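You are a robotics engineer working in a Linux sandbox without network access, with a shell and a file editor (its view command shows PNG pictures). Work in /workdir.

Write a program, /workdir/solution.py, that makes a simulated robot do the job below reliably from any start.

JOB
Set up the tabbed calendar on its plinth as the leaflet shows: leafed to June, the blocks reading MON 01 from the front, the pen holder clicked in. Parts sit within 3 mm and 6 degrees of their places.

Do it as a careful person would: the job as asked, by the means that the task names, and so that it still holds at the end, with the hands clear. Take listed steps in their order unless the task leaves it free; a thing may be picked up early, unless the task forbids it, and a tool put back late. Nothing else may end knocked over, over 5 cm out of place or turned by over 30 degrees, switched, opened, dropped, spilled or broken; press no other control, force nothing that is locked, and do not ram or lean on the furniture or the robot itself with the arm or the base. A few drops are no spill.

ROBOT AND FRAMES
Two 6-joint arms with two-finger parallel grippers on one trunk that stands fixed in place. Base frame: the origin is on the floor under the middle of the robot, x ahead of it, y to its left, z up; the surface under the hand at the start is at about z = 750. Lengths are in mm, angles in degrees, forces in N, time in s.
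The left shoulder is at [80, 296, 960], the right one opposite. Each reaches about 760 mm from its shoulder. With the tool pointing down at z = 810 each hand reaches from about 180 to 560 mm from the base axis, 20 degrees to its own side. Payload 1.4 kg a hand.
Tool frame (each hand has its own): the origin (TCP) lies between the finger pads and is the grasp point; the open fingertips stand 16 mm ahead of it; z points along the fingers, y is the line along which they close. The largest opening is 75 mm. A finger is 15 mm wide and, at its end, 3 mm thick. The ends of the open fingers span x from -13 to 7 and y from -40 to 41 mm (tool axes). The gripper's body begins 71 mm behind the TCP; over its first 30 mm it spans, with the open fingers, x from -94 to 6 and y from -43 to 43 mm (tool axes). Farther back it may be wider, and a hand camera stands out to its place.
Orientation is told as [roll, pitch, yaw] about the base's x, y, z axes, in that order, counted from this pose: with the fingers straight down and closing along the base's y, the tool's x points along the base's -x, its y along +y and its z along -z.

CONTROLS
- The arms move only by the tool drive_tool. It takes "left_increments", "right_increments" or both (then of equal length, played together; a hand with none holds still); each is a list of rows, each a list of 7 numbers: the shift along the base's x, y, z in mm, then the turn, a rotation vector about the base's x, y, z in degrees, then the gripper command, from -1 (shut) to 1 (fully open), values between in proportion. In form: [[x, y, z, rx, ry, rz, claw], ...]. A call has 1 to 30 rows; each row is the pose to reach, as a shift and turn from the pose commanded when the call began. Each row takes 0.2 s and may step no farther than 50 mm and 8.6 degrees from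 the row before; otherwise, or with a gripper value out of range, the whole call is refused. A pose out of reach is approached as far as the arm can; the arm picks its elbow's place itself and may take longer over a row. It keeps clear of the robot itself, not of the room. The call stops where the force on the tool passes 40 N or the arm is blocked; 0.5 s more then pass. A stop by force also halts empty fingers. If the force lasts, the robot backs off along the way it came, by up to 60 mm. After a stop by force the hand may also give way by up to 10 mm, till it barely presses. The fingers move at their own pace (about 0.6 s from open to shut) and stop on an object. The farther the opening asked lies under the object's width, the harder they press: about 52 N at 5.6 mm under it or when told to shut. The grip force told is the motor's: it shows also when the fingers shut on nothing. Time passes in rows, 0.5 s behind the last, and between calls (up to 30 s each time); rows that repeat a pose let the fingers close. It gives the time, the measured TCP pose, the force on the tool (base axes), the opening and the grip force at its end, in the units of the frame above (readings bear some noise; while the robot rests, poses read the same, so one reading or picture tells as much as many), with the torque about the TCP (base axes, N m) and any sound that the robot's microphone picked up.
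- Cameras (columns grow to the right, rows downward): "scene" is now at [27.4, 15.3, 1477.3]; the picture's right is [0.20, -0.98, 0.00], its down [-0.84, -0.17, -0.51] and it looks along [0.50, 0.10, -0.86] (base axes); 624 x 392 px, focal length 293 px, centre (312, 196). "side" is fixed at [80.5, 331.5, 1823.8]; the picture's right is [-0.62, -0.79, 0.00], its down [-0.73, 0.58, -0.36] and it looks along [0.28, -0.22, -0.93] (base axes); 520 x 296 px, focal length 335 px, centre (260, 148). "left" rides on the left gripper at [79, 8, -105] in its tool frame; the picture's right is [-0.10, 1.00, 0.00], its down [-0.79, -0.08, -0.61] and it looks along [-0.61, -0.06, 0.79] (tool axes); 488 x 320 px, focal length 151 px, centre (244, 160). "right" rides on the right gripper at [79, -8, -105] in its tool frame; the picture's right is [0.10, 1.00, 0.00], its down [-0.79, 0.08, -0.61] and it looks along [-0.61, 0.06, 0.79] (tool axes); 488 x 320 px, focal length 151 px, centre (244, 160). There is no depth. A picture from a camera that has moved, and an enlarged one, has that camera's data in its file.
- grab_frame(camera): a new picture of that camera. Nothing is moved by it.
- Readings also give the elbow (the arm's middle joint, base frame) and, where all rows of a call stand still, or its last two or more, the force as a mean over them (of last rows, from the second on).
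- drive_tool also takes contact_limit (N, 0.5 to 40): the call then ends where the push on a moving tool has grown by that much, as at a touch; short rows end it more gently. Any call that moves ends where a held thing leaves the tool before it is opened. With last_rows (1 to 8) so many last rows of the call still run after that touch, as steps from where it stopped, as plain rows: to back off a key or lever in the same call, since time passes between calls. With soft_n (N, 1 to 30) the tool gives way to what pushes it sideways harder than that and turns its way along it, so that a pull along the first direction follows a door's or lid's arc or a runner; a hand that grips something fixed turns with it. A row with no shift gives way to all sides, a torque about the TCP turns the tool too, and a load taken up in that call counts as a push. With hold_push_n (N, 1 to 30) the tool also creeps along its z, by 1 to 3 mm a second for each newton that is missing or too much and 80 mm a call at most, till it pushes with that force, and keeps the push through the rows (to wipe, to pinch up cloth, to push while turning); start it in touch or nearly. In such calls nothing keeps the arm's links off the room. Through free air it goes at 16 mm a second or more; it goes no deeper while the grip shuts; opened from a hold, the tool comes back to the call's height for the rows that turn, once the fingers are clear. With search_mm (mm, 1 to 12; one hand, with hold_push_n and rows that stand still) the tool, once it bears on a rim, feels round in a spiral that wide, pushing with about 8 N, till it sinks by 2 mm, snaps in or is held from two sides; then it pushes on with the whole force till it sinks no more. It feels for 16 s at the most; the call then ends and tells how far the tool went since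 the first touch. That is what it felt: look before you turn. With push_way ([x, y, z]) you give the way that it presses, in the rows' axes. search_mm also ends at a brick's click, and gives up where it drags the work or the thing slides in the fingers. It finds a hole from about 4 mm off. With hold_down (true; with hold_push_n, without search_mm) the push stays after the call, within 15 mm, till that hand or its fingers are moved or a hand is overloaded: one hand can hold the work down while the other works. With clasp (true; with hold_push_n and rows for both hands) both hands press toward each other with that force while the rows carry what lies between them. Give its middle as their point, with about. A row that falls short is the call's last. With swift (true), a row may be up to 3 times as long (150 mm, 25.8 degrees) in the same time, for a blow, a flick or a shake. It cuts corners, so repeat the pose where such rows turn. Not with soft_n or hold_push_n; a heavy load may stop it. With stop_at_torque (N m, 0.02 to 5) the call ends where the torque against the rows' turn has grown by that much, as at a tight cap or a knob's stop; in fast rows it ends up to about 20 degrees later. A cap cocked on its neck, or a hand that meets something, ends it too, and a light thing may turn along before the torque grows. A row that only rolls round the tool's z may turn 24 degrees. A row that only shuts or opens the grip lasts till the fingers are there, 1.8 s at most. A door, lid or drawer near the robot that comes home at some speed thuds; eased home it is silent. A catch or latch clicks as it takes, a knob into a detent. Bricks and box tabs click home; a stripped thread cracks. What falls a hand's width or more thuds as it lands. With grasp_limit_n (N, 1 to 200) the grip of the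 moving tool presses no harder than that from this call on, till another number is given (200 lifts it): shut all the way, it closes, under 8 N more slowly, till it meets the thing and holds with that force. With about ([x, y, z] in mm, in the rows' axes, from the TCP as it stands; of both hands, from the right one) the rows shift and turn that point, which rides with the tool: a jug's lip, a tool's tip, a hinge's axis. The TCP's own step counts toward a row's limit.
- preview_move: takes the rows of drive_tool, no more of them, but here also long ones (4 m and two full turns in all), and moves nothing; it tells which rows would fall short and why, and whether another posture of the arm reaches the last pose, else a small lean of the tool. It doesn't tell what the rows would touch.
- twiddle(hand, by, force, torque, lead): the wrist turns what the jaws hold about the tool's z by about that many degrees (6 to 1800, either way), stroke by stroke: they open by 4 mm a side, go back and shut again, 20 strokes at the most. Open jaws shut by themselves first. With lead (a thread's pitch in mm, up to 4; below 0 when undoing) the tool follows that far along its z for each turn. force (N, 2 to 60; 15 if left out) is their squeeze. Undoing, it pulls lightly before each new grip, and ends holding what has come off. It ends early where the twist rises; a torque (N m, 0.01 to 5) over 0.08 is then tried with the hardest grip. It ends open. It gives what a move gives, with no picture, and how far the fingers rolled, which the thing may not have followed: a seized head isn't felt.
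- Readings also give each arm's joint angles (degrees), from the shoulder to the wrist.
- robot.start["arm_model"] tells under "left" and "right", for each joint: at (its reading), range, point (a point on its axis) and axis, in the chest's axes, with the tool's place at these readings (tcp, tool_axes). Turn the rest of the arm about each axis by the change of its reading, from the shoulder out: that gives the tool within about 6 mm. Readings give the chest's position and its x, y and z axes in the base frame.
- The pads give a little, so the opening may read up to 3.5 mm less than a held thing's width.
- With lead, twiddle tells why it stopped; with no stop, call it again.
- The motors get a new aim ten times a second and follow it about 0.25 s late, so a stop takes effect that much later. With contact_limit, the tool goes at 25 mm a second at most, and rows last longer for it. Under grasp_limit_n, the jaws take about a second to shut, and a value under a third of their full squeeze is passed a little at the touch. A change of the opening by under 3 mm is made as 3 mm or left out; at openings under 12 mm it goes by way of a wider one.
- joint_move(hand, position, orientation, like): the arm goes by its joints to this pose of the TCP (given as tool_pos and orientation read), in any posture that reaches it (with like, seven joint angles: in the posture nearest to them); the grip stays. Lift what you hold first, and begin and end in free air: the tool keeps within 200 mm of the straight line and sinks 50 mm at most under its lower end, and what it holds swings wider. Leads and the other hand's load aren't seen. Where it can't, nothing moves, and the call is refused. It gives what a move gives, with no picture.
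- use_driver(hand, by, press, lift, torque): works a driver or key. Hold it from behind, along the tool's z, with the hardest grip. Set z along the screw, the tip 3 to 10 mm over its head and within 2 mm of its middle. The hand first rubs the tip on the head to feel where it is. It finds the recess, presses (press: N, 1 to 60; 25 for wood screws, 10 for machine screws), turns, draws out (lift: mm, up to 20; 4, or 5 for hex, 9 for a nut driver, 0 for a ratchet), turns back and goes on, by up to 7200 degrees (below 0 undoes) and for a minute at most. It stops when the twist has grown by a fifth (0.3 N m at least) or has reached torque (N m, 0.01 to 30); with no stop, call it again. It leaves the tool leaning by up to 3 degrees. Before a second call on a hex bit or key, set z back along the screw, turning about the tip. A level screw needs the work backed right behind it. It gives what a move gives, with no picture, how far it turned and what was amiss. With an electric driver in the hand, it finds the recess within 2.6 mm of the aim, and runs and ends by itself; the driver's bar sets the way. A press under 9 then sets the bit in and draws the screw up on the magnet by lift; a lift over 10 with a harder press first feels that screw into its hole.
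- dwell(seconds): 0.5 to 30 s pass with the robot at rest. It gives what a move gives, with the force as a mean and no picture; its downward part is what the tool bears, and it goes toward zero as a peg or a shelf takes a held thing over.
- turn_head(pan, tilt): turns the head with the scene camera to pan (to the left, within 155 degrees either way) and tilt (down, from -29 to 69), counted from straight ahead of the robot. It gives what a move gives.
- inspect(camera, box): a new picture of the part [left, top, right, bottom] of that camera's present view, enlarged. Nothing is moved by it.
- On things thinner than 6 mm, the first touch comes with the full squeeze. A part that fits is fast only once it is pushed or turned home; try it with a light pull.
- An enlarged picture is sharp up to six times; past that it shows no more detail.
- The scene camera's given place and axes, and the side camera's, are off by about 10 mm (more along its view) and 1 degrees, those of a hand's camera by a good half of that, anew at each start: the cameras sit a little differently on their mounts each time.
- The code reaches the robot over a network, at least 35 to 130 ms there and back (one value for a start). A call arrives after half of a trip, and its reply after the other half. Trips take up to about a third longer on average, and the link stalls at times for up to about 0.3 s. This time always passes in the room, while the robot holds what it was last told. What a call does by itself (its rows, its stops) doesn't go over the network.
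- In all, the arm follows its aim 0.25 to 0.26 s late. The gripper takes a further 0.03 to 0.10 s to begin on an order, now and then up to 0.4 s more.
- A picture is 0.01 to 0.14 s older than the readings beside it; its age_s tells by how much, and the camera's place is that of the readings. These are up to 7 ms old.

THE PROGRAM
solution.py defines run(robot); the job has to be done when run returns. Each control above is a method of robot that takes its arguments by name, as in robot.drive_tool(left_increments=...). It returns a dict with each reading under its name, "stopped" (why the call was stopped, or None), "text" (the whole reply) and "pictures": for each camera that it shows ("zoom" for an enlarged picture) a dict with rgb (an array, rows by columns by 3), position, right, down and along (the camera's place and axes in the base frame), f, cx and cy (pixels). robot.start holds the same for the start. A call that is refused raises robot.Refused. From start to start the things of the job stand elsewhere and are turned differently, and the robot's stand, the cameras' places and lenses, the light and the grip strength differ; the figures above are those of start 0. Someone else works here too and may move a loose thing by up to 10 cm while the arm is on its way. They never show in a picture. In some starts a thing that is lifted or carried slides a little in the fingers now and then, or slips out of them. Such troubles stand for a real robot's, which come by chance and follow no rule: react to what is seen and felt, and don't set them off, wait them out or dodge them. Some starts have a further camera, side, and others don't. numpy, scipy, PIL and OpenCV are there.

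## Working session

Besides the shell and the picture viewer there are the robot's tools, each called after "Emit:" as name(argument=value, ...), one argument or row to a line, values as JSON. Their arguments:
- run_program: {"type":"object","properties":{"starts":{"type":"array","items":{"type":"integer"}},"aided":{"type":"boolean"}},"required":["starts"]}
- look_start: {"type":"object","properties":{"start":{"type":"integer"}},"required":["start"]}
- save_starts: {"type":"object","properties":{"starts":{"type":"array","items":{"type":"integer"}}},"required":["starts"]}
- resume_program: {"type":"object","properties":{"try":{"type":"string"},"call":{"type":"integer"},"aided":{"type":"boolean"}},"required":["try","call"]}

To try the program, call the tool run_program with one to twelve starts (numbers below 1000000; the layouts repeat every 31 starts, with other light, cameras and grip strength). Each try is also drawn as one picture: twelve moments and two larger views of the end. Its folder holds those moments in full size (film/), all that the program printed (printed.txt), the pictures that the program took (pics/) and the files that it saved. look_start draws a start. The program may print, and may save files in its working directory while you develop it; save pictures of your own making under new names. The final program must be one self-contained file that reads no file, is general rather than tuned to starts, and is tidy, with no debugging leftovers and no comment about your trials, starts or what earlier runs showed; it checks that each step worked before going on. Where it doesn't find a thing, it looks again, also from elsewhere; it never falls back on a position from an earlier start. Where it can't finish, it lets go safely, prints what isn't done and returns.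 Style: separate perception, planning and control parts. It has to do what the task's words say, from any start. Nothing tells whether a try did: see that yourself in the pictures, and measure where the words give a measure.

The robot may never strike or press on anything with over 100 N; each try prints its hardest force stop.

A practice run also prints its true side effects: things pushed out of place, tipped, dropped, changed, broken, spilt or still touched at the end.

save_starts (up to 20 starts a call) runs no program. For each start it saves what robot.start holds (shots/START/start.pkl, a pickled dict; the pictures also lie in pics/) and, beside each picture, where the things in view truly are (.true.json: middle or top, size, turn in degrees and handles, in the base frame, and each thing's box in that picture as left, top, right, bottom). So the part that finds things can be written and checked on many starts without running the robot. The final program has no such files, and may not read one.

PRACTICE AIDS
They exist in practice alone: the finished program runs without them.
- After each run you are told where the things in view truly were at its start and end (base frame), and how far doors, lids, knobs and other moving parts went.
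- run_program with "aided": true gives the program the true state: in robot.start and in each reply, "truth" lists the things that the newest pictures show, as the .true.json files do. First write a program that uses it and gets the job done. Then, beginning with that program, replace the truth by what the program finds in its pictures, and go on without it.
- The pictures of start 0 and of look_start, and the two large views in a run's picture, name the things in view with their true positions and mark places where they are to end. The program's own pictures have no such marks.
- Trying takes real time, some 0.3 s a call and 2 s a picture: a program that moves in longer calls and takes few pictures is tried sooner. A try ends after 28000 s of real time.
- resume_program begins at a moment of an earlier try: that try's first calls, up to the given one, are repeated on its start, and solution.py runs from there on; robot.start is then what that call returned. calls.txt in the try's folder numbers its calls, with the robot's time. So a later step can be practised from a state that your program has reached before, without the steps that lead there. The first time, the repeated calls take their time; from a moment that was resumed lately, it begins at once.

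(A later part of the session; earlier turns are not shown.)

```bash
cd /workdir && cat src/job.py
```

```text
from survey import *
# ======================================================================
# Control: the job, step by step
# ======================================================================
RIB_WIDTH, BOARDS_WIDTH, RINGS_WIDTH = 70.6, 4.0, 11.4
TOUCH_GIVE = 1.2
LOOKOUTS = [[330, 130, 260], [250, -60, 260], [0, -90, 300], [-280, -40, 280]]
TITLES = {"plinth": "plinth", "calendar": "calendar", "rack": "pen rack", "weekday": "weekday block",
          "white": "white cube", "red": "red cube", "holder": "pen holder", "pen": "desk pen"}


class Job:
    def __init__(self, robot):
        self.link, self.layout = Link(robot), Layout()
        self.survey = Survey(Camera(self.link, "scene"), self.layout)
        self.left, self.right = self.arms = [Arm(self.link, name, self.layout) for name in ("left", "right")]
        self.left.other, self.right.other = self.right, self.left
        self.grip, self.move, self.clicked = None, None, False
        self.reaches = {}

    # ---- looking round ----

    def park(self):
        for arm in self.arms:
            arm.park()

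    def cameras(self):
        """The head; then the hands, as they hover over one part of the desk after another."""
        yield self.survey.head
        pad = self.layout["pad"]
        for eye in transform(pad, LOOKOUTS):
            target = np.r_[eye[:2] + 30 * pad[:2, 1], PAD_TOP]
            for arm in sorted(self.arms, key=lambda each: -each.side * eye[1]):
                if arm.calibrated and not arm.carries and arm.go(arm.viewpoint(target, [eye - back * X for back in (0, 40, 80)])):
                    yield arm.camera
                    arm.park()
                    break

    def find(self, name):
        need(any(self.survey.find(name, camera) for camera in self.cameras()), f"the {TITLES[name]} is nowhere to be seen")
        return self.layout[name]

    def get_ready(self):
        """Finds the things, and calibrates both hands on the plinth."""
        need(self.survey.find_pad(), "the desk pad is nowhere to be seen")
        plinth = self.find("plinth")
        for name in ("calendar", "rack", "holder", "pen", *BLOCK_SIZES):
            self.survey.find(name, self.survey.head)
        for arm in self.arms:
            arm.calibrate(plinth, self.layout.corners("calendar"))
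            arm.park()
        self.left.calibrated = self.right.calibrated = length(difference(self.find("plinth"), plinth)) < 3

    def is_ready(self):
        return all(arm.calibrated for arm in self.arms)

    # ---- the plinth ----

    def plinth_faces_front(self):
        return abs(wrap(yaw_of(self.find("plinth")) - yaw_of(self.layout["pad"]))) <= 8

    def turn_plinth(self):
        plan = plan_plinth_turn(self.layout, self.arms)
        need(plan is not None, "there is no room to turn the plinth")
        arm, grip, way = plan
        hand, plinth = arm.hand, self.layout["plinth"]
        hand.open_to(FULL_OPENING)
        homeward = unit((hand.chain.points[0] - place_of(plinth)) * [1, 1, 0])
        above = [shifted(plinth @ grip, 60 * Z + back * homeward) for back in (0, 20, 40, 60)]
        need(arm.go(arm.best(above, spare=15)), "the plinth is out of reach")
        seen = arm.sight(EDGES["plinth"], plinth, 0.6, hidden=self.layout.corners("calendar"))
        need(seen is not None, "the plinth is not where it was")
        arm.close_in(shifted(seen @ grip, 2 * Z), shifted(seen @ grip, 12 * Z))
        hand.lean(-10 * Z, rows=3)
        for force in (10, 200):
            hand.open_to(0, grasp_limit_n=force)
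        need(arm.holds(RIB_WIDTH), "the fingers missed the plinth's grooves")
        way = [frame @ grip for frame in way]
        for goals, pace in ((way[:1], 0.3), (way[1:2], 0.3), (way[2:3], 0.3), (way[3:-2], 0.7), (way[-2:-1], 0.4)):
            hand.glide(*goals, pace=pace)
            need(arm.holds(RIB_WIDTH), "the plinth slipped from the fingers")
            hand.settle(goals[-1], within=np.full(6, 2.5), tries=3)
        hand.glide(way[-1], pace=0.1, learn=False)
        hand.lean(-10 * Z, rows=3)
        arm.let_go(FULL_OPENING, 70)
        self.layout.note("plinth", way[-1] @ inverse(grip))

    # ---- step 1: the calendar into the grooves ----

    def measure_calendar(self):
        """The standing calendar's pose in the plinth's frame."""
        if not self.survey.inspect_calendar():
            self.find("plinth")
            need(self.survey.inspect_calendar(), "the calendar is not to be seen on its plinth")
        return self.layout.on_plinth("calendar")

    def calendar_stands(self):
        return self.layout.bases.get("calendar") == "plinth" and in_grooves(self.measure_calendar())

    def stand_calendar(self):
        """Goes on from wherever the calendar is: on the desk, in a hand, or askew on the plinth."""
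        if self.layout.bases.get("calendar") == "plinth":
            self.take_by_rings(self.layout["calendar"], RING_LOOKS[1:])
            self.right.hand.glide(shifted(self.right.hand.pose, 12 * Z), pace=0.2)
            return self.set_in_grooves(12)
        plinth = self.find("plinth")
        if not self.right.carries:
            if not self.left.carries:
                self.lift_calendar()
            self.hand_over()
        self.swing_open()
        need(self.right.go(shifted(plinth @ SETTING @ self.grip, 45 * Z), pace=0.5), "there is no way to the plinth")
        self.set_in_grooves(25)

    def lift_calendar(self):
        """Takes the lying calendar by its lower edge."""
        arm, hand, lying = self.left, self.left.hand, self.find("calendar")
        self.park()
        self.survey.learn_print()
        looks = [lying @ pose(rx(20) @ rz(yaw) @ TOOL_DOWN, [-30, -150, 150]) for yaw in (60, 90, 30)]
        need(arm.go(arm.best(looks)), "the calendar is out of reach")
        lying = arm.sight(self.survey.front, lying, 0.7, slack=10)
        need(lying is not None, "the calendar is not where it was")
        posture = arm.best(FOOT_POSTURES, lambda each: [lying @ at for at in foot_approach(*each)],
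                           opening=FOOT_OPENING, ignore=("calendar", "riser", "desk"), spare=8, gap=9)
        need(posture is not None, "the calendar's lower edge is out of reach")
        ready, before, grip, *lift = foot_approach(*posture)
        hand.open_to(FOOT_OPENING)
        need(arm.go(lying @ ready), "the calendar is out of reach")
        lying = arm.sight(self.survey.front, lying, 0.45)
        need(lying is not None, "the calendar is not where it was")
        arm.close_in(lying @ grip, lying @ before, within=2)
        hand.open_to(0, grasp_limit_n=200)
        hand.glide(*[lying @ at for at in lift], pace=0.4)
        need(arm.holds(BOARDS_WIDTH), "the left hand missed the calendar")
        self.grip = foot_grip(posture[0])
        self.layout.note_taken("calendar")
        arm.carry(balls_of("calendar", self.grip))

    def take_by_rings(self, calendar, looks):
        arm, hand = self.right, self.right.hand
        hand.open_to(50)
        for look, slack in zip(looks, (10, 4)):
            need(arm.go(calendar @ look), "the calendar's rings are out of reach")
            calendar = arm.sight(self.survey.front, calendar, 0.5, slack)
            need(calendar is not None, "the right hand can't see the calendar")
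        hand.glide(*[calendar @ at for at in RING_APPROACH[:-1]], pace=0.6)
        arm.close_in(calendar @ ring_grip(), calendar @ RING_APPROACH[-1])
        grip = inverse(calendar) @ hand.pose
        hand.open_to(0, grasp_limit_n=200)
        need(arm.holds(RINGS_WIDTH), "the right hand missed the calendar's rings")
        self.grip = grip
        self.layout.note_taken("calendar")
        arm.carry(tent_balls(grip))

    def hand_over(self):
        """Passes the calendar to the right hand."""
        left, right = self.arms
        offers = (each for each in handover_poses() if right.merit(
            [each @ at for at in (*RING_LOOKS, *RING_APPROACH, ring_grip())], 50, ("other arm",), spare=8) >= 1)
        offer = left.best(offers, lambda each: [each @ self.grip], spare=8)
        need(offer is not None and left.go(offer @ self.grip, pace=0.6), "there is no room to pass the calendar over")
        left.hand.settle(offer @ self.grip, within=np.full(6, 3.0), tries=2)
        need(left.carries, "the calendar slipped from the left hand")
        self.take_by_rings(left.hand.pose @ inverse(self.grip), RING_LOOKS)
        left.let_go(40, 70)
        left.park()

    def swing_open(self):
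        """Holds the calendar face up, so that its back board swings out, and sees how it has turned in the fingers.

        The hinge holds that board only while it is tipped little farther than it will stand.
        """
        arm, hand = self.right, self.right.hand
        if tilt_of(hand.pose @ inverse(self.grip)) > 42:
            need(arm.go(arm.best(each @ self.grip for each in handover_poses()), pace=0.5), "there is no room to swing the calendar open")
        seen = self.survey.head.sight(self.survey.front, hand.pose @ inverse(self.grip), (6, 6, 4, 5, 5, 3), 0.5)
        if seen is not None:
            self.grip = pose(inverse(seen) @ hand.pose, place_of(self.grip))
            arm.load = tent_balls(self.grip)

    def set_in_grooves(self, height):
        """Lowers the calendar from this height while the left hand watches it, and lets it go."""
        left, right = self.arms
        hand, plinth = right.hand, self.layout["plinth"]
        left.hand.open_to(0)
        eyes = transform(plinth, [[-240, -170, 190], [-260, -150, 220], [-200, -200, 220]])
        need(left.go(left.viewpoint(transform(plinth, [-30, 10, 45]), eyes)), "the left hand can't get a view")
        for _ in range(8):
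            goal = shifted(plinth @ SETTING @ self.grip, height * Z)
            hand.glide(goal, pace=0.2)
            hand.settle(goal, transform(inverse(self.grip), [0, FOOT, -40]), (0.8, 0.8, 1.5, 0.8, 0.5, 0.5), tries=5)
            need(right.carries, "the calendar slipped from the right hand")
            seen, spread = self.survey.watch_calendar(left.camera, hand.pose @ inverse(self.grip))
            need(seen is not None, "the left hand can't see the calendar over the plinth")
            self.grip = inverse(plinth @ seen) @ hand.pose
            if spread < SPREAD - 0.4:
                hand.glide(shifted(hand.pose, 30 * Z), pace=0.3)
                raise Trouble("the calendar's back board has swung in")
            lowered = shifted(seen, -height * Z)
            if height == 3 and setting_error(lowered, CALENDAR_WAIST) < 1.6 and in_grooves(lowered):
                break
            height = 3 if height <= 12 and setting_error(lowered, CALENDAR_FEET) < 3 else 12
        hand.glide(shifted(plinth @ SETTING @ self.grip, -1.5 * Z), pace=0.08, learn=False)
        right.let_go(34)
        self.layout.note("calendar", plinth @ SETTING)

    # ---- step 2: leafing ----

    def shows_june(self):
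        self.measure_calendar()
        return self.survey.month == JUNE

    def turn_leaf(self):
        """Lifts the front leaf by its tab and lets it fall behind; the right hand takes the tabs on the right."""
        month, calendar = self.survey.month, self.layout["calendar"]
        need(month < JUNE, "the calendar is leafed past June")
        arm = self.left if month % 2 else self.right
        posture = arm.best(LEAF_POSTURES, lambda each: [calendar @ at for at in leaf_stroke(month, each)],
                           opening=0, ignore=("calendar",), spare=8, gap=9)
        need(posture is not None, "a tab is out of reach")
        ready, beside, behind, *over, away = leaf_stroke(month, posture)
        calendar = self.come_to_calendar(arm, ready)
        arm.close_in(calendar @ behind, calendar @ beside, within=1.5)
        arm.hand.glide(*[calendar @ at for at in over])
        arm.hand.glide(calendar @ away)

    def come_to_calendar(self, arm, ready):
        """Takes the shut fingers to this pose in the calendar's frame. Gives the calendar's pose as seen from there."""
        arm.hand.open_to(0)
        need(arm.go(self.layout["calendar"] @ ready), "there is no way to the calendar")
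        calendar = arm.sight(self.survey.front, self.layout["calendar"], 0.45)
        need(calendar is not None, f"the {arm.name} hand can't see the calendar")
        return calendar

    def calendar_is_centred(self):
        calendar = self.measure_calendar()
        return in_grooves(calendar) and length(calendar_miss(calendar)) < (2.2 if self.clicked else 1.6)

    def nudge_calendar(self):
        """Pushes the calendar toward its place with a fingertip. A push that falls short tells how far the next has to reach."""
        calendar, miss = self.layout["calendar"], calendar_miss(self.layout.on_plinth("calendar"))
        way = max((X, -X, Y), key=lambda each: each @ miss)
        need(way @ miss > 0.8, "the calendar can't be pushed toward its place")
        for arm in self.arms if way[0] > 0 else self.arms[::-1]:
            touch = arm.best(nudge_touches(way), lambda each: [calendar @ at for at in nudge_stroke(each, way)],
                             opening=0, ignore=("calendar",), spare=10, gap=5)
            if touch is not None:
                break
        need(touch is not None, "the calendar's edge is out of reach")
        hand, along, push = arm.hand, self.layout["plinth"][:3, :3] @ way, (arm.name, *way)
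        calendar = self.come_to_calendar(arm, nudge_stroke(touch, way)[0])
        ready, before, touching = (calendar @ at for at in nudge_stroke(touch, way))
        need(hand.glide(before, pace=0.5), f"the {arm.name} hand was held up")
        hand.settle(before)
        reached = hand.creep(touching, along, self.reaches.get(push, along @ transform(touching, FINGERTIP) + way @ miss + 0.8))
        hand.glide(before, ready, pace=0.5)
        self.park()
        self.reaches[push] = reached + way @ calendar_miss(self.measure_calendar())

    # ---- steps 3 to 5: the blocks, the holder and the pen ----

    def is_seated(self, name):
        self.find("plinth")
        if any(arm.carries for arm in self.arms):
            return False
        self.find(name)
        return sits_in_seat(name, self.layout.on_plinth(name)) and (name != "holder" or self.clicked)

    def seat(self, name):
        """Takes a small part, unless a hand has it already, and brings it to its seat or to a stop on the way.

        A holder that is in its hole is only pressed on: a pull would lift the plinth.
        """
        if not any(arm.carries for arm in self.arms):
            self.move = (plan_block_move if name in BLOCK_SIZES else plan_rod_move)(self.layout, self.arms[::-1], name)
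            need(self.move is not None, f"the {TITLES[name]} is out of reach")
            self.move.arm.other.park()
            if not self.grasp(self.move):
                return self.move.arm.back_off()
            if name == "holder" and self.layout.bases[name] == "plinth":
                held = self.move.arm.hand.pose @ inverse(self.move.grip)
                self.press_home(self.move, pose(axes_from(Z, held[:3, 1]), place_of(held)) @ self.move.grip)
                return self.leave(self.move)
            self.lift(self.move)
        put = {"holder": self.plug_in, "pen": self.put_in_holder}.get(name, self.put_in_pocket)
        (put if self.move.base == "plinth" else self.set_down)(self.move)
        self.leave(self.move)

    def grasp(self, move):
        """Shuts the fingers on a part. Tells False, with the part's pose put right, if it lies otherwise than was thought."""
        arm, hand, name, grip = move.arm, move.arm.hand, move.name, move.grip
        guess, up = self.layout[name], hover_for(name) * Z
        hand.open_to(opening_for(name, grip, taking_spare(name, move.twist)))
        above = shifted(twisted(guess, move.twist) @ grip, up)
        need(arm.go(above), f"there is no way to the {TITLES[name]}")
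        seen = self.survey.sight_part(arm.camera, name)
        if seen is None and arm.go(above @ offset(z=-40)):
            seen = self.survey.sight_part(arm.camera, name)
        need(seen is not None, f"the {TITLES[name]} is not where it was")
        if name in RACK_PLACES:
            seen = pose(axes_from(seen[:3, 2], guess[:3, 1]), place_of(seen))
        if (np.abs(difference(seen, guess)) > [15, 15, 10, 15, 15, 15]).any():
            self.layout.note(name, seen)
            return False
        goal = twisted(seen, move.twist) @ grip
        arm.close_in(goal, shifted(goal, 0.55 * up), within=1.5)
        hand.open_to(0, grasp_limit_n=200)
        need(arm.holds(opening_for(name, grip) - 1, 4), f"the fingers missed the {TITLES[name]}")
        return True

    def lift(self, move):
        arm, name = move.arm, move.name
        arm.hand.glide(shifted(arm.hand.pose, hover_for(name) * Z), pace=0.3)
        need(arm.holds(opening_for(name, move.grip) - 1), f"the {TITLES[name]} slipped from the fingers")
        self.layout.note_taken(name)
        arm.carry(balls_of(name, move.grip, 10))
        self.grip = move.grip
        self.measure_grip(move)

    def measure_grip(self, move):
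        """Tells whether the held part shows where it was, or near it."""
        grip = move.arm.camera.measure_grip(EDGES[move.name], self.grip)
        self.grip = self.grip if grip is None else grip
        return grip is not None

    def bring(self, move, near):
        """Brings the held part to rest in this pose near its place. Gives the pose of its base as the hand sees it."""
        arm, hand, name = move.arm, move.arm.hand, move.name
        base = self.layout[move.base]
        above = shifted(base @ move.end @ self.grip, hover_for(name) * Z)
        need(arm.go(above, pace=0.7), f"there is no way for the {TITLES[name]}")
        hand.settle(above, within=np.full(6, 2.0), tries=2)
        need(arm.carries, f"the {TITLES[name]} slipped from the fingers")
        need(self.measure_grip(move), f"the {TITLES[name]} is not to be seen in the hand")
        foot = place_of(inverse(self.grip))
        if move.base == "plinth":
            base = self.survey.sight_plinth_past(arm.camera, name, hand.pose @ inverse(self.grip), base, (4, 4, 1.5, 0.7, 0.7, 1.2))
            need(base is not None, "the plinth is not where it was")
            hand.glide(shifted(base @ near @ self.grip, 4 * Z), pace=0.25)
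            hand.settle(shifted(base @ near @ self.grip, 4 * Z), foot, tries=3)
            nearer = self.survey.sight_plinth_past(arm.camera, name, hand.pose @ inverse(self.grip), base, (1, 1, 0.5, 0.3, 0.3, 0.4))
            base = base if nearer is None else nearer
        hand.glide(base @ near @ self.grip, pace=0.25)
        hand.settle(base @ near @ self.grip, foot)
        return base

    def set_down(self, move):
        hand, base = move.arm.hand, self.bring(move, shifted(move.end, 7 * Z))
        hand.glide(base @ move.end @ self.grip, pace=0.06, learn=False)
        hand.press(base @ move.end @ self.grip, -1.5 * Z)

    def put_in_holder(self, move):
        """The pen's tip enters along the line of sight, so that an error in distance does no harm.

        It goes on down in a loose grip, which does not lever the holder.
        """
        hand, sight = move.arm.hand, -unit(transform(self.grip, place_of(move.arm.camera.mount)))
        before, entered, sunk = (move.end @ offset(*BORE_DEPTH * Z + step) for step in (-13 * sight, 3 * sight, -15 * Z))
        base = self.bring(move, before)
        hand.glide(base @ entered @ self.grip, base @ sunk @ self.grip, pace=0.06, learn=False)
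        self.measure_grip(move)
        if (np.abs(difference(hand.pose @ inverse(self.grip), base @ sunk)[:3]) > 7).any():
            self.lift_off(move, 35)
            raise Trouble("the desk pen missed its holder")
        hand.open_to(0, grasp_limit_n=3)
        hand.glide(base @ move.end @ self.grip, pace=0.06, learn=False)
        hand.press(base @ move.end @ self.grip, -1.5 * Z)

    def feel_for_seat(self, move, base):
        """Dips the part's lowest corner into its seat, draws it against the walls there and sets it upright.

        Gives the way drawn, and how far the part rose meanwhile.
        """
        hand, way = move.arm.hand, base[:3, :3] @ drawing_way(move.dips[0])
        dipped, drawn, upright = (base @ frame @ self.grip for frame in move.dips[0][1:])
        hand.press(dipped, -1.5 * Z, rows=4)
        touch = lowest_height(move.name, hand.pose @ inverse(self.grip))
        hand.press(drawn, 3 * way - 1.5 * Z, rows=5)
        hand.press(upright, 1.5 * way - 3 * Z, rows=4)
        return way, lowest_height(move.name, hand.pose @ inverse(self.grip)) - touch

    def lift_off(self, move, height):
        """Lifts a part that missed its seat; the next try draws it another way."""
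        move.dips = move.dips[1:] + move.dips[:1]
        move.arm.hand.relax()
        move.arm.hand.glide(shifted(move.arm.hand.pose, height * Z), pace=0.3)

    def put_in_pocket(self, move):
        hand = move.arm.hand
        way, rise = self.feel_for_seat(move, self.bring(move, move.dips[0][0]))
        if rise > 1.5:
            self.lift_off(move, hover_for(move.name))
            raise Trouble(f"the {TITLES[move.name]} did not sink into its pocket")
        middle = shifted(hand.pose, -2.2 * way)
        hand.relax()
        hand.glide(shifted(middle, 1.5 * Z), learn=False)
        hand.press(middle, -1.5 * Z)

    def touch_plinth(self, move, near):
        """Sets the holder down on the plinth's top from this pose, and lifts it again.

        Gives the plinth's pose, put right along the line of sight, where the camera tells it least well.
        """
        hand, base = move.arm.hand, self.bring(move, near)
        hand.press(shifted(base @ near @ self.grip, -12 * Z), -1.5 * Z, rows=5)
        held = hand.pose @ inverse(self.grip)
        rise = lowest_height(move.name, inverse(base) @ held) + TOUCH_GIVE
        base = slid_along_sight(held, move.arm.camera.pose, rise) @ inverse(held) @ base
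        hand.glide(base @ near @ self.grip, pace=0.25, learn=False)
        return base

    def plug_in(self, move):
        hand, over = move.arm.hand, move.dips[0][0]
        base = self.touch_plinth(move, shifted(over, -9 * drawing_way(move.dips[0])))
        over, seen = (base @ frame @ self.grip for frame in (shifted(over, -2.5 * Z), move.end))
        hand.glide(over, pace=0.25)
        hand.settle(over, place_of(inverse(self.grip)))
        self.link.sounds = ""
        way, _ = self.feel_for_seat(move, base)
        felt = pose(seen, [*(place_of(hand.pose) - 0.7 * way)[:2], seen[2, 3]])
        hand.press(felt, -7 * Z, rows=3)
        if "snap" not in self.link.sounds and hand.pose[2, 3] > felt[2, 3] + 0.62 * PEG_LENGTH:
            self.lift_off(move, 25)
            stayed = self.survey.sight_plinth_past(move.arm.camera, move.name, hand.pose @ inverse(self.grip), base, (3, 3, 3, 0.7, 0.7, 1))
            need(stayed is None or stayed[2, 3] > base[2, 3] + 6, "the pen holder did not sink into its hole")
            hand.press(felt, -7 * Z, rows=10)
        self.press_home(move, felt)

    def press_home(self, move, goal):
        """Presses the holder harder and harder till it clicks; then the loosened fingers press its collar flat."""
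        hand = move.arm.hand
        for force in range(11, 36, 4):
            if "snap" in self.link.sounds or not hand.press(goal, -force * Z):
                break
        self.clicked = "snap" in self.link.sounds
        hand.relax()
        collar = shifted(hand.pose, -12 * Z)
        hand.open_to(0, grasp_limit_n=3)
        for force in (5, 12, 20):
            hand.press(collar, -force * Z, rows=2)

    def leave(self, move):
        arm, hand = move.arm, move.arm.hand
        hand.relax()
        hand.open_to(opening_for(move.name, move.grip, LEAVING_SPARE if move.name in BLOCK_SIZES else 20))
        arm.load = arm.load[:0]
        hand.glide(shifted(hand.pose, hover_for(move.name) * Z), pace=0.3)
        self.layout.note(move.name, self.layout[move.base] @ move.end)

    # ---- the whole ----

    def achieve(self, is_done, attempt, tries):
        """Makes attempts till a look shows that the step is done. Tells whether it is."""
        for remaining in range(tries, -1, -1):
            try:
                self.park()
                if is_done():
                    return True
                if remaining:
                    attempt()
            except (Trouble, self.link.robot.Refused) as trouble:
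                print(f"Trouble: {trouble}.")
                for arm in self.arms:
                    arm.back_off()
        return False

    def do(self):
        """Takes the steps in their order, then goes over them once more. Gives what is not done."""
        for arm in self.arms:
            arm.hand.swing(arm.rest)
        steps = {"finding the things": (self.is_ready, self.get_ready, 3),
                 "standing the calendar in the grooves": (self.calendar_stands, self.stand_calendar, 6),
                 "leafing to June": (self.shows_june, self.turn_leaf, 11),
                 "centring the calendar": (self.calendar_is_centred, self.nudge_calendar, 7),
                 **{f"seating the {TITLES[name]}": (partial(self.is_seated, name), partial(self.seat, name), 7) for name in SEATS}}
        titles = list(steps)
        for k, title in enumerate(titles):
            if k == 1:
                self.achieve(self.plinth_faces_front, self.turn_plinth, 4)
            done = self.achieve(*steps[title])
            if not done and (k < 3 or any(arm.carries for arm in self.arms) or "holder" in title and not self.clicked):
                return titles[k:]
        return [title for title in titles[2:] if not self.achieve(*steps[title][:2], 2)]

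    def withdraw(self):
        """Puts down what the hands still carry, and takes them clear."""
        for arm in self.arms:
            if arm.carries:
                arm.put_down(transform(self.layout["pad"], [[x, y, 0] for x in range(-300, 400, 50) for y in (-100, -40)]))
        self.park()


def run(robot):
    job = Job(robot)
    undone = job.do()
    job.withdraw()
    print("Not done: " + "; ".join(undone) + "." if undone else "The calendar is set up.")
```

```bash
cd /workdir && cat src/vision.py
```

```text
from geometry import *
# ======================================================================
# Perception, general part: pictures, and fitting models of parts to them
# ======================================================================
PLAIN = np.zeros(3)
LIGHTER = np.ones(3) / np.sqrt(3)
DARKER = -LIGHTER


class View:
    """A picture together with the camera that took it."""

    def __init__(self, picture, camera):
        self.rgb = np.asarray(picture["rgb"], np.float32)[..., :3]
        self.size = np.array(self.rgb.shape[1::-1])
        self.focal = picture["f"]
        self.centre = np.array([picture["cx"], picture["cy"]])
        self.camera = camera
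        self.smooth = cv2.GaussianBlur(self.rgb, (0, 0), 0.7)
        self.free = np.ones(self.rgb.shape[:2], np.uint8)

    @property
    def eye(self):
        return self.camera[:3, 3]

    def project(self, points):
        local = (np.asarray(points, float) - self.eye) @ self.camera[:3, :3]
        return local[..., :2] / np.maximum(local[..., 2:], 1.0) * self.focal + self.centre

    def rays(self, pixels):
        flat = (np.asarray(pixels, float) - self.centre) / self.focal
        return np.concatenate([flat, np.ones_like(flat[..., :1])], -1) @ self.camera[:3, :3].T

    def on_level(self, pixels, height):
        rays = self.rays(pixels)
        return self.eye + rays * (height - self.eye[2]) / np.minimum(rays[..., 2:], -1e-3)

    def scale_at(self, point):
        """Pixels per mm at this point."""
        return self.focal / max((point - self.eye) @ self.camera[:3, 2], 20.0)

    def read(self, image, pixels):
        """The image's values at any array of pixel places."""
        flat = np.clip(pixels, -9, 9999).reshape(-1, 2).astype(np.float32) - 0.5
        padded = np.pad(flat, ((0, 512 - len(flat) % 512), (0, 0))).reshape(-1, 512, 2)
        values = cv2.remap(image, padded, None, cv2.INTER_LINEAR, borderMode=cv2.BORDER_REPLICATE)
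        values = values.reshape(-1, *image.shape[2:])[:len(flat)]
        return values.reshape(*pixels.shape[:-1], *image.shape[2:])

    def colours(self, points):
        return self.read(self.smooth, self.project(points))

    def shows(self, pixels, border=2):
        inside = ((pixels > border) & (pixels < self.size - border)).all(-1)
        return inside & (self.read(self.free, pixels) > 0)

    def hide(self, points, margin=3):
        """Marks the outline of a convex body, cut off just ahead of the lens, as blocking the view."""
        depths = (points - self.eye) @ self.camera[:3, 2] - 12
        ahead, behind = np.flatnonzero(depths > 0), np.flatnonzero(depths <= 0)
        cuts = [(points[j] * depths[i] - points[i] * depths[j]) / (depths[i] - depths[j]) for i in ahead for j in behind]
        if len(ahead):
            hull = cv2.convexHull(self.project([*points[ahead], *cuts]).astype(np.int32))
            cv2.fillConvexPoly(self.free, hull, 0)
            cv2.polylines(self.free, [hull], True, 0, 2 * int(margin) + 1)


class Edges:
    """The edges of a part, in its own frame, cut into short straight pieces.

    A piece shows while the camera lies ahead of both of its two facings. It is looked for as
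    a rise of its tint (a colour mix) in the direction of its side, or as any change of colour
    if its tint is PLAIN.
    """

    def __init__(self, piece=10.0):
        self.piece = piece
        self.table = np.zeros((0, 6, 3))
        self.prints = None

    @property
    def ends(self):
        return self.table[:, :2]

    def line(self, a, b, facings, side, tint, trim=0.8):
        a, b = np.array(a, float), np.array(b, float)
        along = unit(b - a)
        count = max(1, round(length(b - a) / self.piece + 0.01))
        knots = np.linspace(a + trim * along, b - trim * along, count + 1)
        rest = np.tile(np.array([*unit(facings), side, tint], float), (count, 1, 1))
        self.table = np.r_[self.table, np.concatenate([knots[:-1, None], knots[1:, None], rest], 1)]
        return self

    def rim(self, points, normal, inward, tint, trim=0.8):
        """The border of a flat face with this normal."""
            self.line(a, b, (normal, normal), inward, tint, trim)
        return self

    def box(self, low, high, tint, crease=PLAIN):
        """A box, whose outline has this tint; crease is that of a side as against the top."""
        bounds = np.array([low, high], float)
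        for axis in range(3):
            i, j = sorted({0, 1, 2} - {axis})
            for side_i, side_j in itertools.product((0, 1), repeat=2):
                ends = bounds.copy()
                ends[:, i], ends[:, j] = bounds[side_i, i], bounds[side_j, j]
                first, second = np.eye(3)[[i, j]] * [[2 * side_i - 1], [2 * side_j - 1]]
                self.line(*ends, (first, -second), -second, tint)
                self.line(*ends, (-first, second), -first, tint)
                self.line(*ends, (first, second), -second, crease if j == 2 else PLAIN)
        return self

    def ring(self, height, radius, tint, facing=Z, side=-X, count=16):
        """A circle round the z axis; facing and side are given where it crosses the x axis."""
        half = radius * np.tan(np.pi / count)
        for k in range(count):
            rotation = rz(360 * k / count)
            a, b = (rotation @ [radius * np.cos(np.pi / count) ** 0.3, y, height] for y in (-half, half))
            self.line(a, b, [rotation @ facing] * 2, rotation @ side, tint, trim=0)
        return self

    def tube(self, low, high, radius, tint):
        """The outline of a cylinder round the z axis."""
        for angle, way in itertools.product(range(0, 360, 15), (12, -12)):
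            a, b = (rz(angle) @ [radius, 0, z] for z in (low, high))
            self.line(a, b, (rz(angle + way) @ X, -rz(angle - way) @ X), -rz(angle) @ X, tint)
        return self

    def add(self, other, frame):
        table = other.table.copy()
        table[:, :5] = table[:, :5] @ frame[:3, :3].T
        table[:, :2] += frame[:3, 3]
        self.table = np.r_[self.table, table]
        return self

    def above(self, frame, height):
        """The pieces that lie above this height when the part has this pose."""
        edges = Edges(self.piece)
        edges.table = self.table[transform(frame, self.ends.mean(1))[:, 2] > height]
        return edges

    def seen_from(self, eye):
        """The ends, sides and tints of the pieces that show from this place."""
        facing = (self.table[:, 2:4] * unit(eye - self.ends.mean(1))[:, None]).sum(-1)
        shown = self.table[facing.min(1) > 0]
        return shown[:, :2], shown[:, 4], shown[:, 5]


def edge_pieces(view, model, frame):
    """Where the model's visible pieces lie: ends in space and in the picture, normals, tints."""
    ends, sides, tints = model.seen_from(transform(inverse(frame), view.eye))
    ends, sides = transform(frame, ends), sides @ frame[:3, :3].T
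    pixels = view.project(ends)
    along = pixels[:, 1] - pixels[:, 0]
    normals = unit(along[:, ::-1] * [1, -1])
    toward = view.project(ends.mean(1) + sides) - view.project(ends.mean(1))
    normals *= np.where((normals * toward).sum(-1) < 0, -1, 1)[:, None]
    keep = view.shows(pixels).all(1) & (np.linalg.norm(along, axis=-1) > 1.5)
    return ends[keep], pixels[keep], normals[keep], tints[keep]


def edge_strength(rise, level, tints):
    """How much like the wanted edge each colour step is, for its brightness."""
    tinted = np.abs(tints).sum(-1) > 0
    strength = np.where(tinted, np.maximum((rise * tints).sum(-1), 0), np.linalg.norm(rise, axis=-1))
    return strength, strength / (level + 25)


def find_edges(view, model, frame, reach):
    """For each visible piece, the edge found within reach (mm) to its sides.

    Gives the pieces' middles, the pixels found, the edges' normals and their clearness (0 to 1).
    """
    ends, pixels, normals, tints = edge_pieces(view, model, frame)
    middles = ends.mean(1)
    if not len(ends):
        return middles, pixels[:, 0], normals, np.zeros(0)
    depth = np.maximum((middles - view.eye) @ view.camera[:3, 2], 20)
    span = np.clip(reach * view.focal / depth, 2.0, 70.0)
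    steps = np.arange(-int(span.max()) - 3, int(span.max()) + 3.1, 0.5)
    share = np.linspace(0.08, 0.92, 6)[None, :, None]
    base = pixels[:, :1] * (1 - share) + pixels[:, 1:] * share
    probes = base[:, :, None] + steps[:, None] * normals[:, None, None]
    profile = view.read(view.smooth, probes).mean(1)
    rise = profile[:, 4:] - profile[:, :-4]
    steps = steps[2:-2]
    strength, contrast = edge_strength(rise, profile[:, 2:-2].mean(-1), tints[:, None])
    peaks = np.zeros_like(strength, bool)
    peaks[:, 1:-1] = (strength[:, 1:-1] >= strength[:, :-2]) & (strength[:, 1:-1] > strength[:, 2:])
    peaks &= (np.abs(steps) <= span[:, None]) & view.shows(probes[:, 2, 2:-2])
    clear = contrast / (contrast + 0.15) * peaks
    best = np.clip((clear * np.exp(-0.7 * (steps / span[:, None]) ** 2)).argmax(1), 1, len(steps) - 2)
    rows = np.arange(len(best))
    before, at, after = (strength[rows, best + k] for k in (-1, 0, 1))
    fraction = np.clip(0.5 * (after - before) / np.maximum(2 * at - before - after, 1e-6), -0.5, 0.5)
    found = view.project(middles) + (steps[best] + 0.5 * fraction)[:, None] * normals
    return middles, found, normals, np.clip((clear[rows, best] - 0.15) / 0.4, 0, 1)


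def flat_pictures(view, squares, half):
    """The squares (frames, z outward) as seen from straight above, a pixel to a mm."""
    grid = np.arange(-half - 0.25, half + 0.3, 0.5)
    flat = np.stack(np.meshgrid(grid, grid), -1)
    points = np.einsum("nij,yxj->nyxi", squares[:, :3, :2], flat) + squares[:, None, None, :3, 3]
    fine = view.colours(points)
    return [cv2.GaussianBlur(cv2.resize(each, None, fx=0.5, fy=0.5, interpolation=cv2.INTER_AREA), (0, 0), 0.6)
            for each in fine]


def peak_of(scores):
    """The place of the highest score, counted from the middle, or None if it lies on the border."""
    row, column = np.unravel_index(scores.argmax(), scores.shape)
    if not (0 < row < len(scores) - 1 and 0 < column < len(scores) - 1):
        return None
    lines = np.array([scores[row, column - 1:column + 2], scores[row - 1:row + 2, column]])
    fraction = 0.5 * (lines @ [-1, 0, 1]) / np.maximum(lines @ [-1, 2, -1], 1e-6)
    return np.array([column, row]) + fraction - (len(scores) - 1) / 2


class Prints:
    """Small pictures of what is printed on a part, each with its square's frame in the part's frame."""

    HALF = 9

    def __init__(self, squares, patterns):
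        self.squares, self.patterns = np.array(squares), patterns

    def __getitem__(self, span):
        return Prints(self.squares[span], self.patterns[span])

    def matches(self, view, frame, reach):
        """For each square in view: its number, the pixel where it was found, its likeness, and how squarely it shows."""
        squares = frame @ self.squares
        corners = np.array([transform(square, box_corners([-self.HALF, -self.HALF, 0], [self.HALF, self.HALF, 0]))
                            for square in squares])
        facing = (unit(view.eye - squares[:, :3, 3]) * squares[:, :3, 2]).sum(-1)
        shown = np.flatnonzero((facing > 0.1) & view.shows(view.project(corners)).all(1))
        for k, picture in zip(shown, flat_pictures(view, squares[shown], self.HALF + int(reach) + 2)):
            scores = cv2.matchTemplate(picture, self.patterns[k], cv2.TM_CCOEFF_NORMED)
            peak = peak_of(scores)
            place = transform(squares[k], [0, 0, 0] if peak is None else [*peak, 0])
            yield k, view.project(place), 0.0 if peak is None else float(scores.max()), facing[k]


def find_prints(view, prints, frame, reach):
    """As find_edges, with each square as two edges: one across the picture, one down it."""
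    found = list(prints.matches(view, frame, reach)) * 2
    middles = transform(frame, prints.squares[[each[0] for each in found], :3, 3])
    likeness = np.array([each[2] for each in found])
    return (middles, np.array([each[1] for each in found]).reshape(-1, 2),
            np.repeat(np.eye(2), len(found) // 2, 0), np.clip((likeness - 0.45) / 0.3, 0, 1))


class Fit:
    """A fitted pose, the share and the number of pieces that lie on edges, and its spread."""

    def __init__(self, frame, support, count, spread):
        self.frame, self.support, self.count, self.spread = frame, support, count, spread


def fit_pose(sources, guess, doubt, reaches, start):
    """Moves a part from its guessed pose onto what is found of it. A source is a view and a model.

    doubt tells how far the guess may be off: three shifts and three turns, in the outer axes.
    """
    prior = np.diag(1 / np.square(np.asarray(doubt, float)))
    frame = start
    normal, support, count = prior, 0.0, 0
    for reach in reaches:
        found = [(find_prints if isinstance(model, Prints) else find_edges)(view, model, frame, reach)
                 for view, model in sources]
        local = [transform(inverse(frame), each[0]) for each in found]
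        for _ in range(4):
            normal, pull, near = prior.copy(), prior @ difference(guess, frame), []
            for (view, _), points, (_, pixels, normals, clear) in zip(sources, local, found):
                points = transform(frame, points)
                depth = np.maximum((points - view.eye) @ view.camera[:3, 2], 20)
                at = view.project(points)
                lean = -((at - view.centre) * normals).sum(-1, keepdims=True) / view.focal
                slope = np.c_[normals, lean] @ view.camera[:3, :3].T * (view.focal / depth)[:, None]
                slope = np.c_[slope, np.radians(np.cross(points - frame[:3, 3], slope))]
                miss = ((pixels - at) * normals).sum(-1)
                noise = np.hypot(0.5, 0.15 * view.focal / depth)
                width = np.maximum(noise, 0.3 * reach * view.focal / depth)
                weight = clear / (1 + (miss / width) ** 2) ** 2 / noise ** 2
                normal += slope.T @ (slope * weight[:, None])
                pull += slope.T @ (miss * weight)
                near.append((np.abs(miss) < 1.6 * noise) * np.minimum(2 * clear, 1))
            frame = nudged(frame, np.linalg.solve(normal, pull))
        near = np.concatenate(near)
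        support, count = (float(near.mean()) if len(near) else 0.0), int(near.sum())
    return Fit(frame, support, count, np.sqrt(np.diag(np.linalg.inv(normal))))


def rank_poses(view, model, frames, blur):
    """A score for each of many similar poses: how well the model's edges lie on edges there."""
    frames = np.asarray(frames)
    ends, sides, tints = model.seen_from(transform(inverse(frames[0]), view.eye))
    if not len(ends):
        return np.zeros(len(frames))
    sigma = float(np.clip(blur * view.scale_at(transform(frames[0], ends.mean((0, 1)))), 0.7, 25))
    image = cv2.GaussianBlur(view.rgb, (0, 0), sigma)
    middles = ends.mean(1)
    points = np.concatenate([middles, middles + unit(ends[:, 1] - ends[:, 0]), middles + sides])
    pixels = view.project(points @ frames[:, :3, :3].transpose(0, 2, 1) + frames[:, None, :3, 3])
    centres, ahead, aside = np.split(pixels, 3, axis=1)
    normals = unit((ahead - centres)[..., ::-1] * [1, -1])
    normals *= np.sign((normals * (aside - centres)).sum(-1, keepdims=True))
    inner, outer = (view.read(image, centres + side * 1.3 * sigma * normals) for side in (1, -1))
    _, contrast = edge_strength(inner - outer, (inner + outer).mean(-1) / 2, tints)
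    return np.where(view.shows(centres), contrast / (contrast + 0.2), 0.15).mean(1)


def search_pose(view, model, guess, doubt, size, seed):
    """Narrows a cloud of poses round the guess down on those that suit the picture best."""
    chance = np.random.default_rng(seed)
    doubt = np.asarray(doubt, float)
    mean, spread = np.zeros(6), np.eye(6)
    lever = np.repeat([1.0, np.radians(size)], 3) * doubt
    for _ in range(8):
        draws = chance.multivariate_normal(mean, spread, 300)
        draws[0] = mean
        frames = np.tile(guess, (len(draws), 1, 1))
        frames[:, :3, :3] = turn(draws[:, 3:] * doubt[3:]) @ guess[:3, :3]
        frames[:, :3, 3] += draws[:, :3] * doubt[:3]
        across = np.linalg.eigvalsh(spread * np.outer(lever, lever))[-2]
        blur = np.clip(0.4 * np.sqrt(across), 0.02 * size, 0.08 * size + 1)
        scores = rank_poses(view, model, frames, blur) - 0.001 * (draws ** 2).sum(1)
        best = draws[np.argsort(-scores)[:20]]
        mean, spread = best[:10].mean(0), 0.85 * np.cov(best.T) + 0.15 * spread
    return nudged(guess, mean * doubt)


def sweep_poses(view, model, guess, reach, yaws):
    """For each of these turns about the vertical, the best pose within reach (mm) of the guess; the best first."""
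    steps = np.linspace(-reach, reach, 11)
    ranked = []
    for yaw in yaws:
        frames = [pose(rz(yaw) @ guess[:3, :3], place_of(guess) + [x, y, 0]) for x in steps for y in steps]
        scores = rank_poses(view, model, frames, 0.11 * reach)
        ranked.append((scores.max(), frames[scores.argmax()]))
    return [frame for _, frame in sorted(ranked, key=lambda each: -each[0])]


def locate(view, model, guess, doubt, enough=0.7):
    """The model's pose in one picture; searches widely if the nearest fit is not good enough."""
    def worth(fit):
        return fit.count * fit.support - 0.5 * np.square(difference(fit.frame, guess) / doubt).sum()

    def refined(start):
        if model.prints is None:
            return max((fit_pose([(view, model)], guess, doubt, reaches, start) for reaches in ((4, 2.5, 1.5, 1), (1.5, 1.5, 1))), key=worth)
        start = fit_pose([(view, model.prints)], guess, doubt, (18, 12, 6, 3), start).frame
        return fit_pose([(view, model), (view, model.prints)], guess, doubt, (2, 1.5, 1), start)

    best = refined(guess)
    for seed in range(4):
        if best.support >= enough + 0.1 * (seed == 0):
            break
        best = max(best, refined(search_pose(view, model, guess, doubt, length(model.ends.std((0, 1))), seed)), key=worth)
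    return best


def tones_of(colours, white):
    """Redness, blueness and brightness, as logarithms and as against this white."""
    logs = np.log((colours + 1) / white)
    return np.stack([logs[..., 0] - logs[..., 1], logs[..., 2] - logs[..., 1], logs.mean(-1)], -1)


class Patch:
    """A level rectangle of one tone by which a thing can be told, in the thing's frame."""

    STEP, PRINT = 3.0, 7
    GRID = np.stack(np.meshgrid(np.arange(120, 820, STEP), np.arange(-700, 800, STEP), [0], indexing="ij"), -1)[:, :, 0]

    def __init__(self, middle, size, tone, leeway):
        self.middle, self.size, self.tone, self.leeway = (np.array(each, float) for each in (middle, size, tone, leeway))

    def likeness(self, view, points, white):
        misfit = (tones_of(view.colours(points), white) - self.tone) / self.leeway
        likeness = np.float32(np.exp(-0.5 * np.square(misfit).sum(-1)) * view.shows(view.project(points)))
        return cv2.morphologyEx(likeness, cv2.MORPH_CLOSE, np.ones((self.PRINT, self.PRINT)))

    def kernel(self, yaw):
        """Weights that add up the patch and take off a band round it."""
        steps = np.arange(-(half := int(length(self.size) / 2 / self.STEP) + 6), half + 1) * self.STEP
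        local = np.stack(np.meshgrid(steps, steps, indexing="ij"), -1) @ rz(yaw)[:2, :2]
        beyond = (np.abs(local) - self.size / 2).max(-1)
        inner, band = beyond < 0, (beyond > 2) & (beyond < 14)
        return np.float32(inner / inner.sum() - 0.7 * band / band.sum())

    def spots(self, view, height, white, count, allowed=lambda points: True):
        """The likeliest poses of the patch, to half a turn, if its thing stands at this height where it is allowed."""
        points = self.GRID + (height + self.middle[2]) * Z
        likeness = self.likeness(view, points, white)
        yaws = np.arange(0, 180, np.clip(900 / self.size[0], 3, 30))
        scores = np.array([cv2.filter2D(likeness, -1, self.kernel(yaw), borderType=cv2.BORDER_CONSTANT) for yaw in yaws])
        best = scores.max(0) * allowed(points)
        for _ in range(count):
            at = np.unravel_index(best.argmax(), best.shape)
            if best[at] < 0.04:
                return
            yield pose(rz(yaws[scores[:, at[0], at[1]].argmax()]), points[at])
            best[np.linalg.norm(points - points[at], axis=-1) < max(0.8 * self.size[1], 24)] = 0
```

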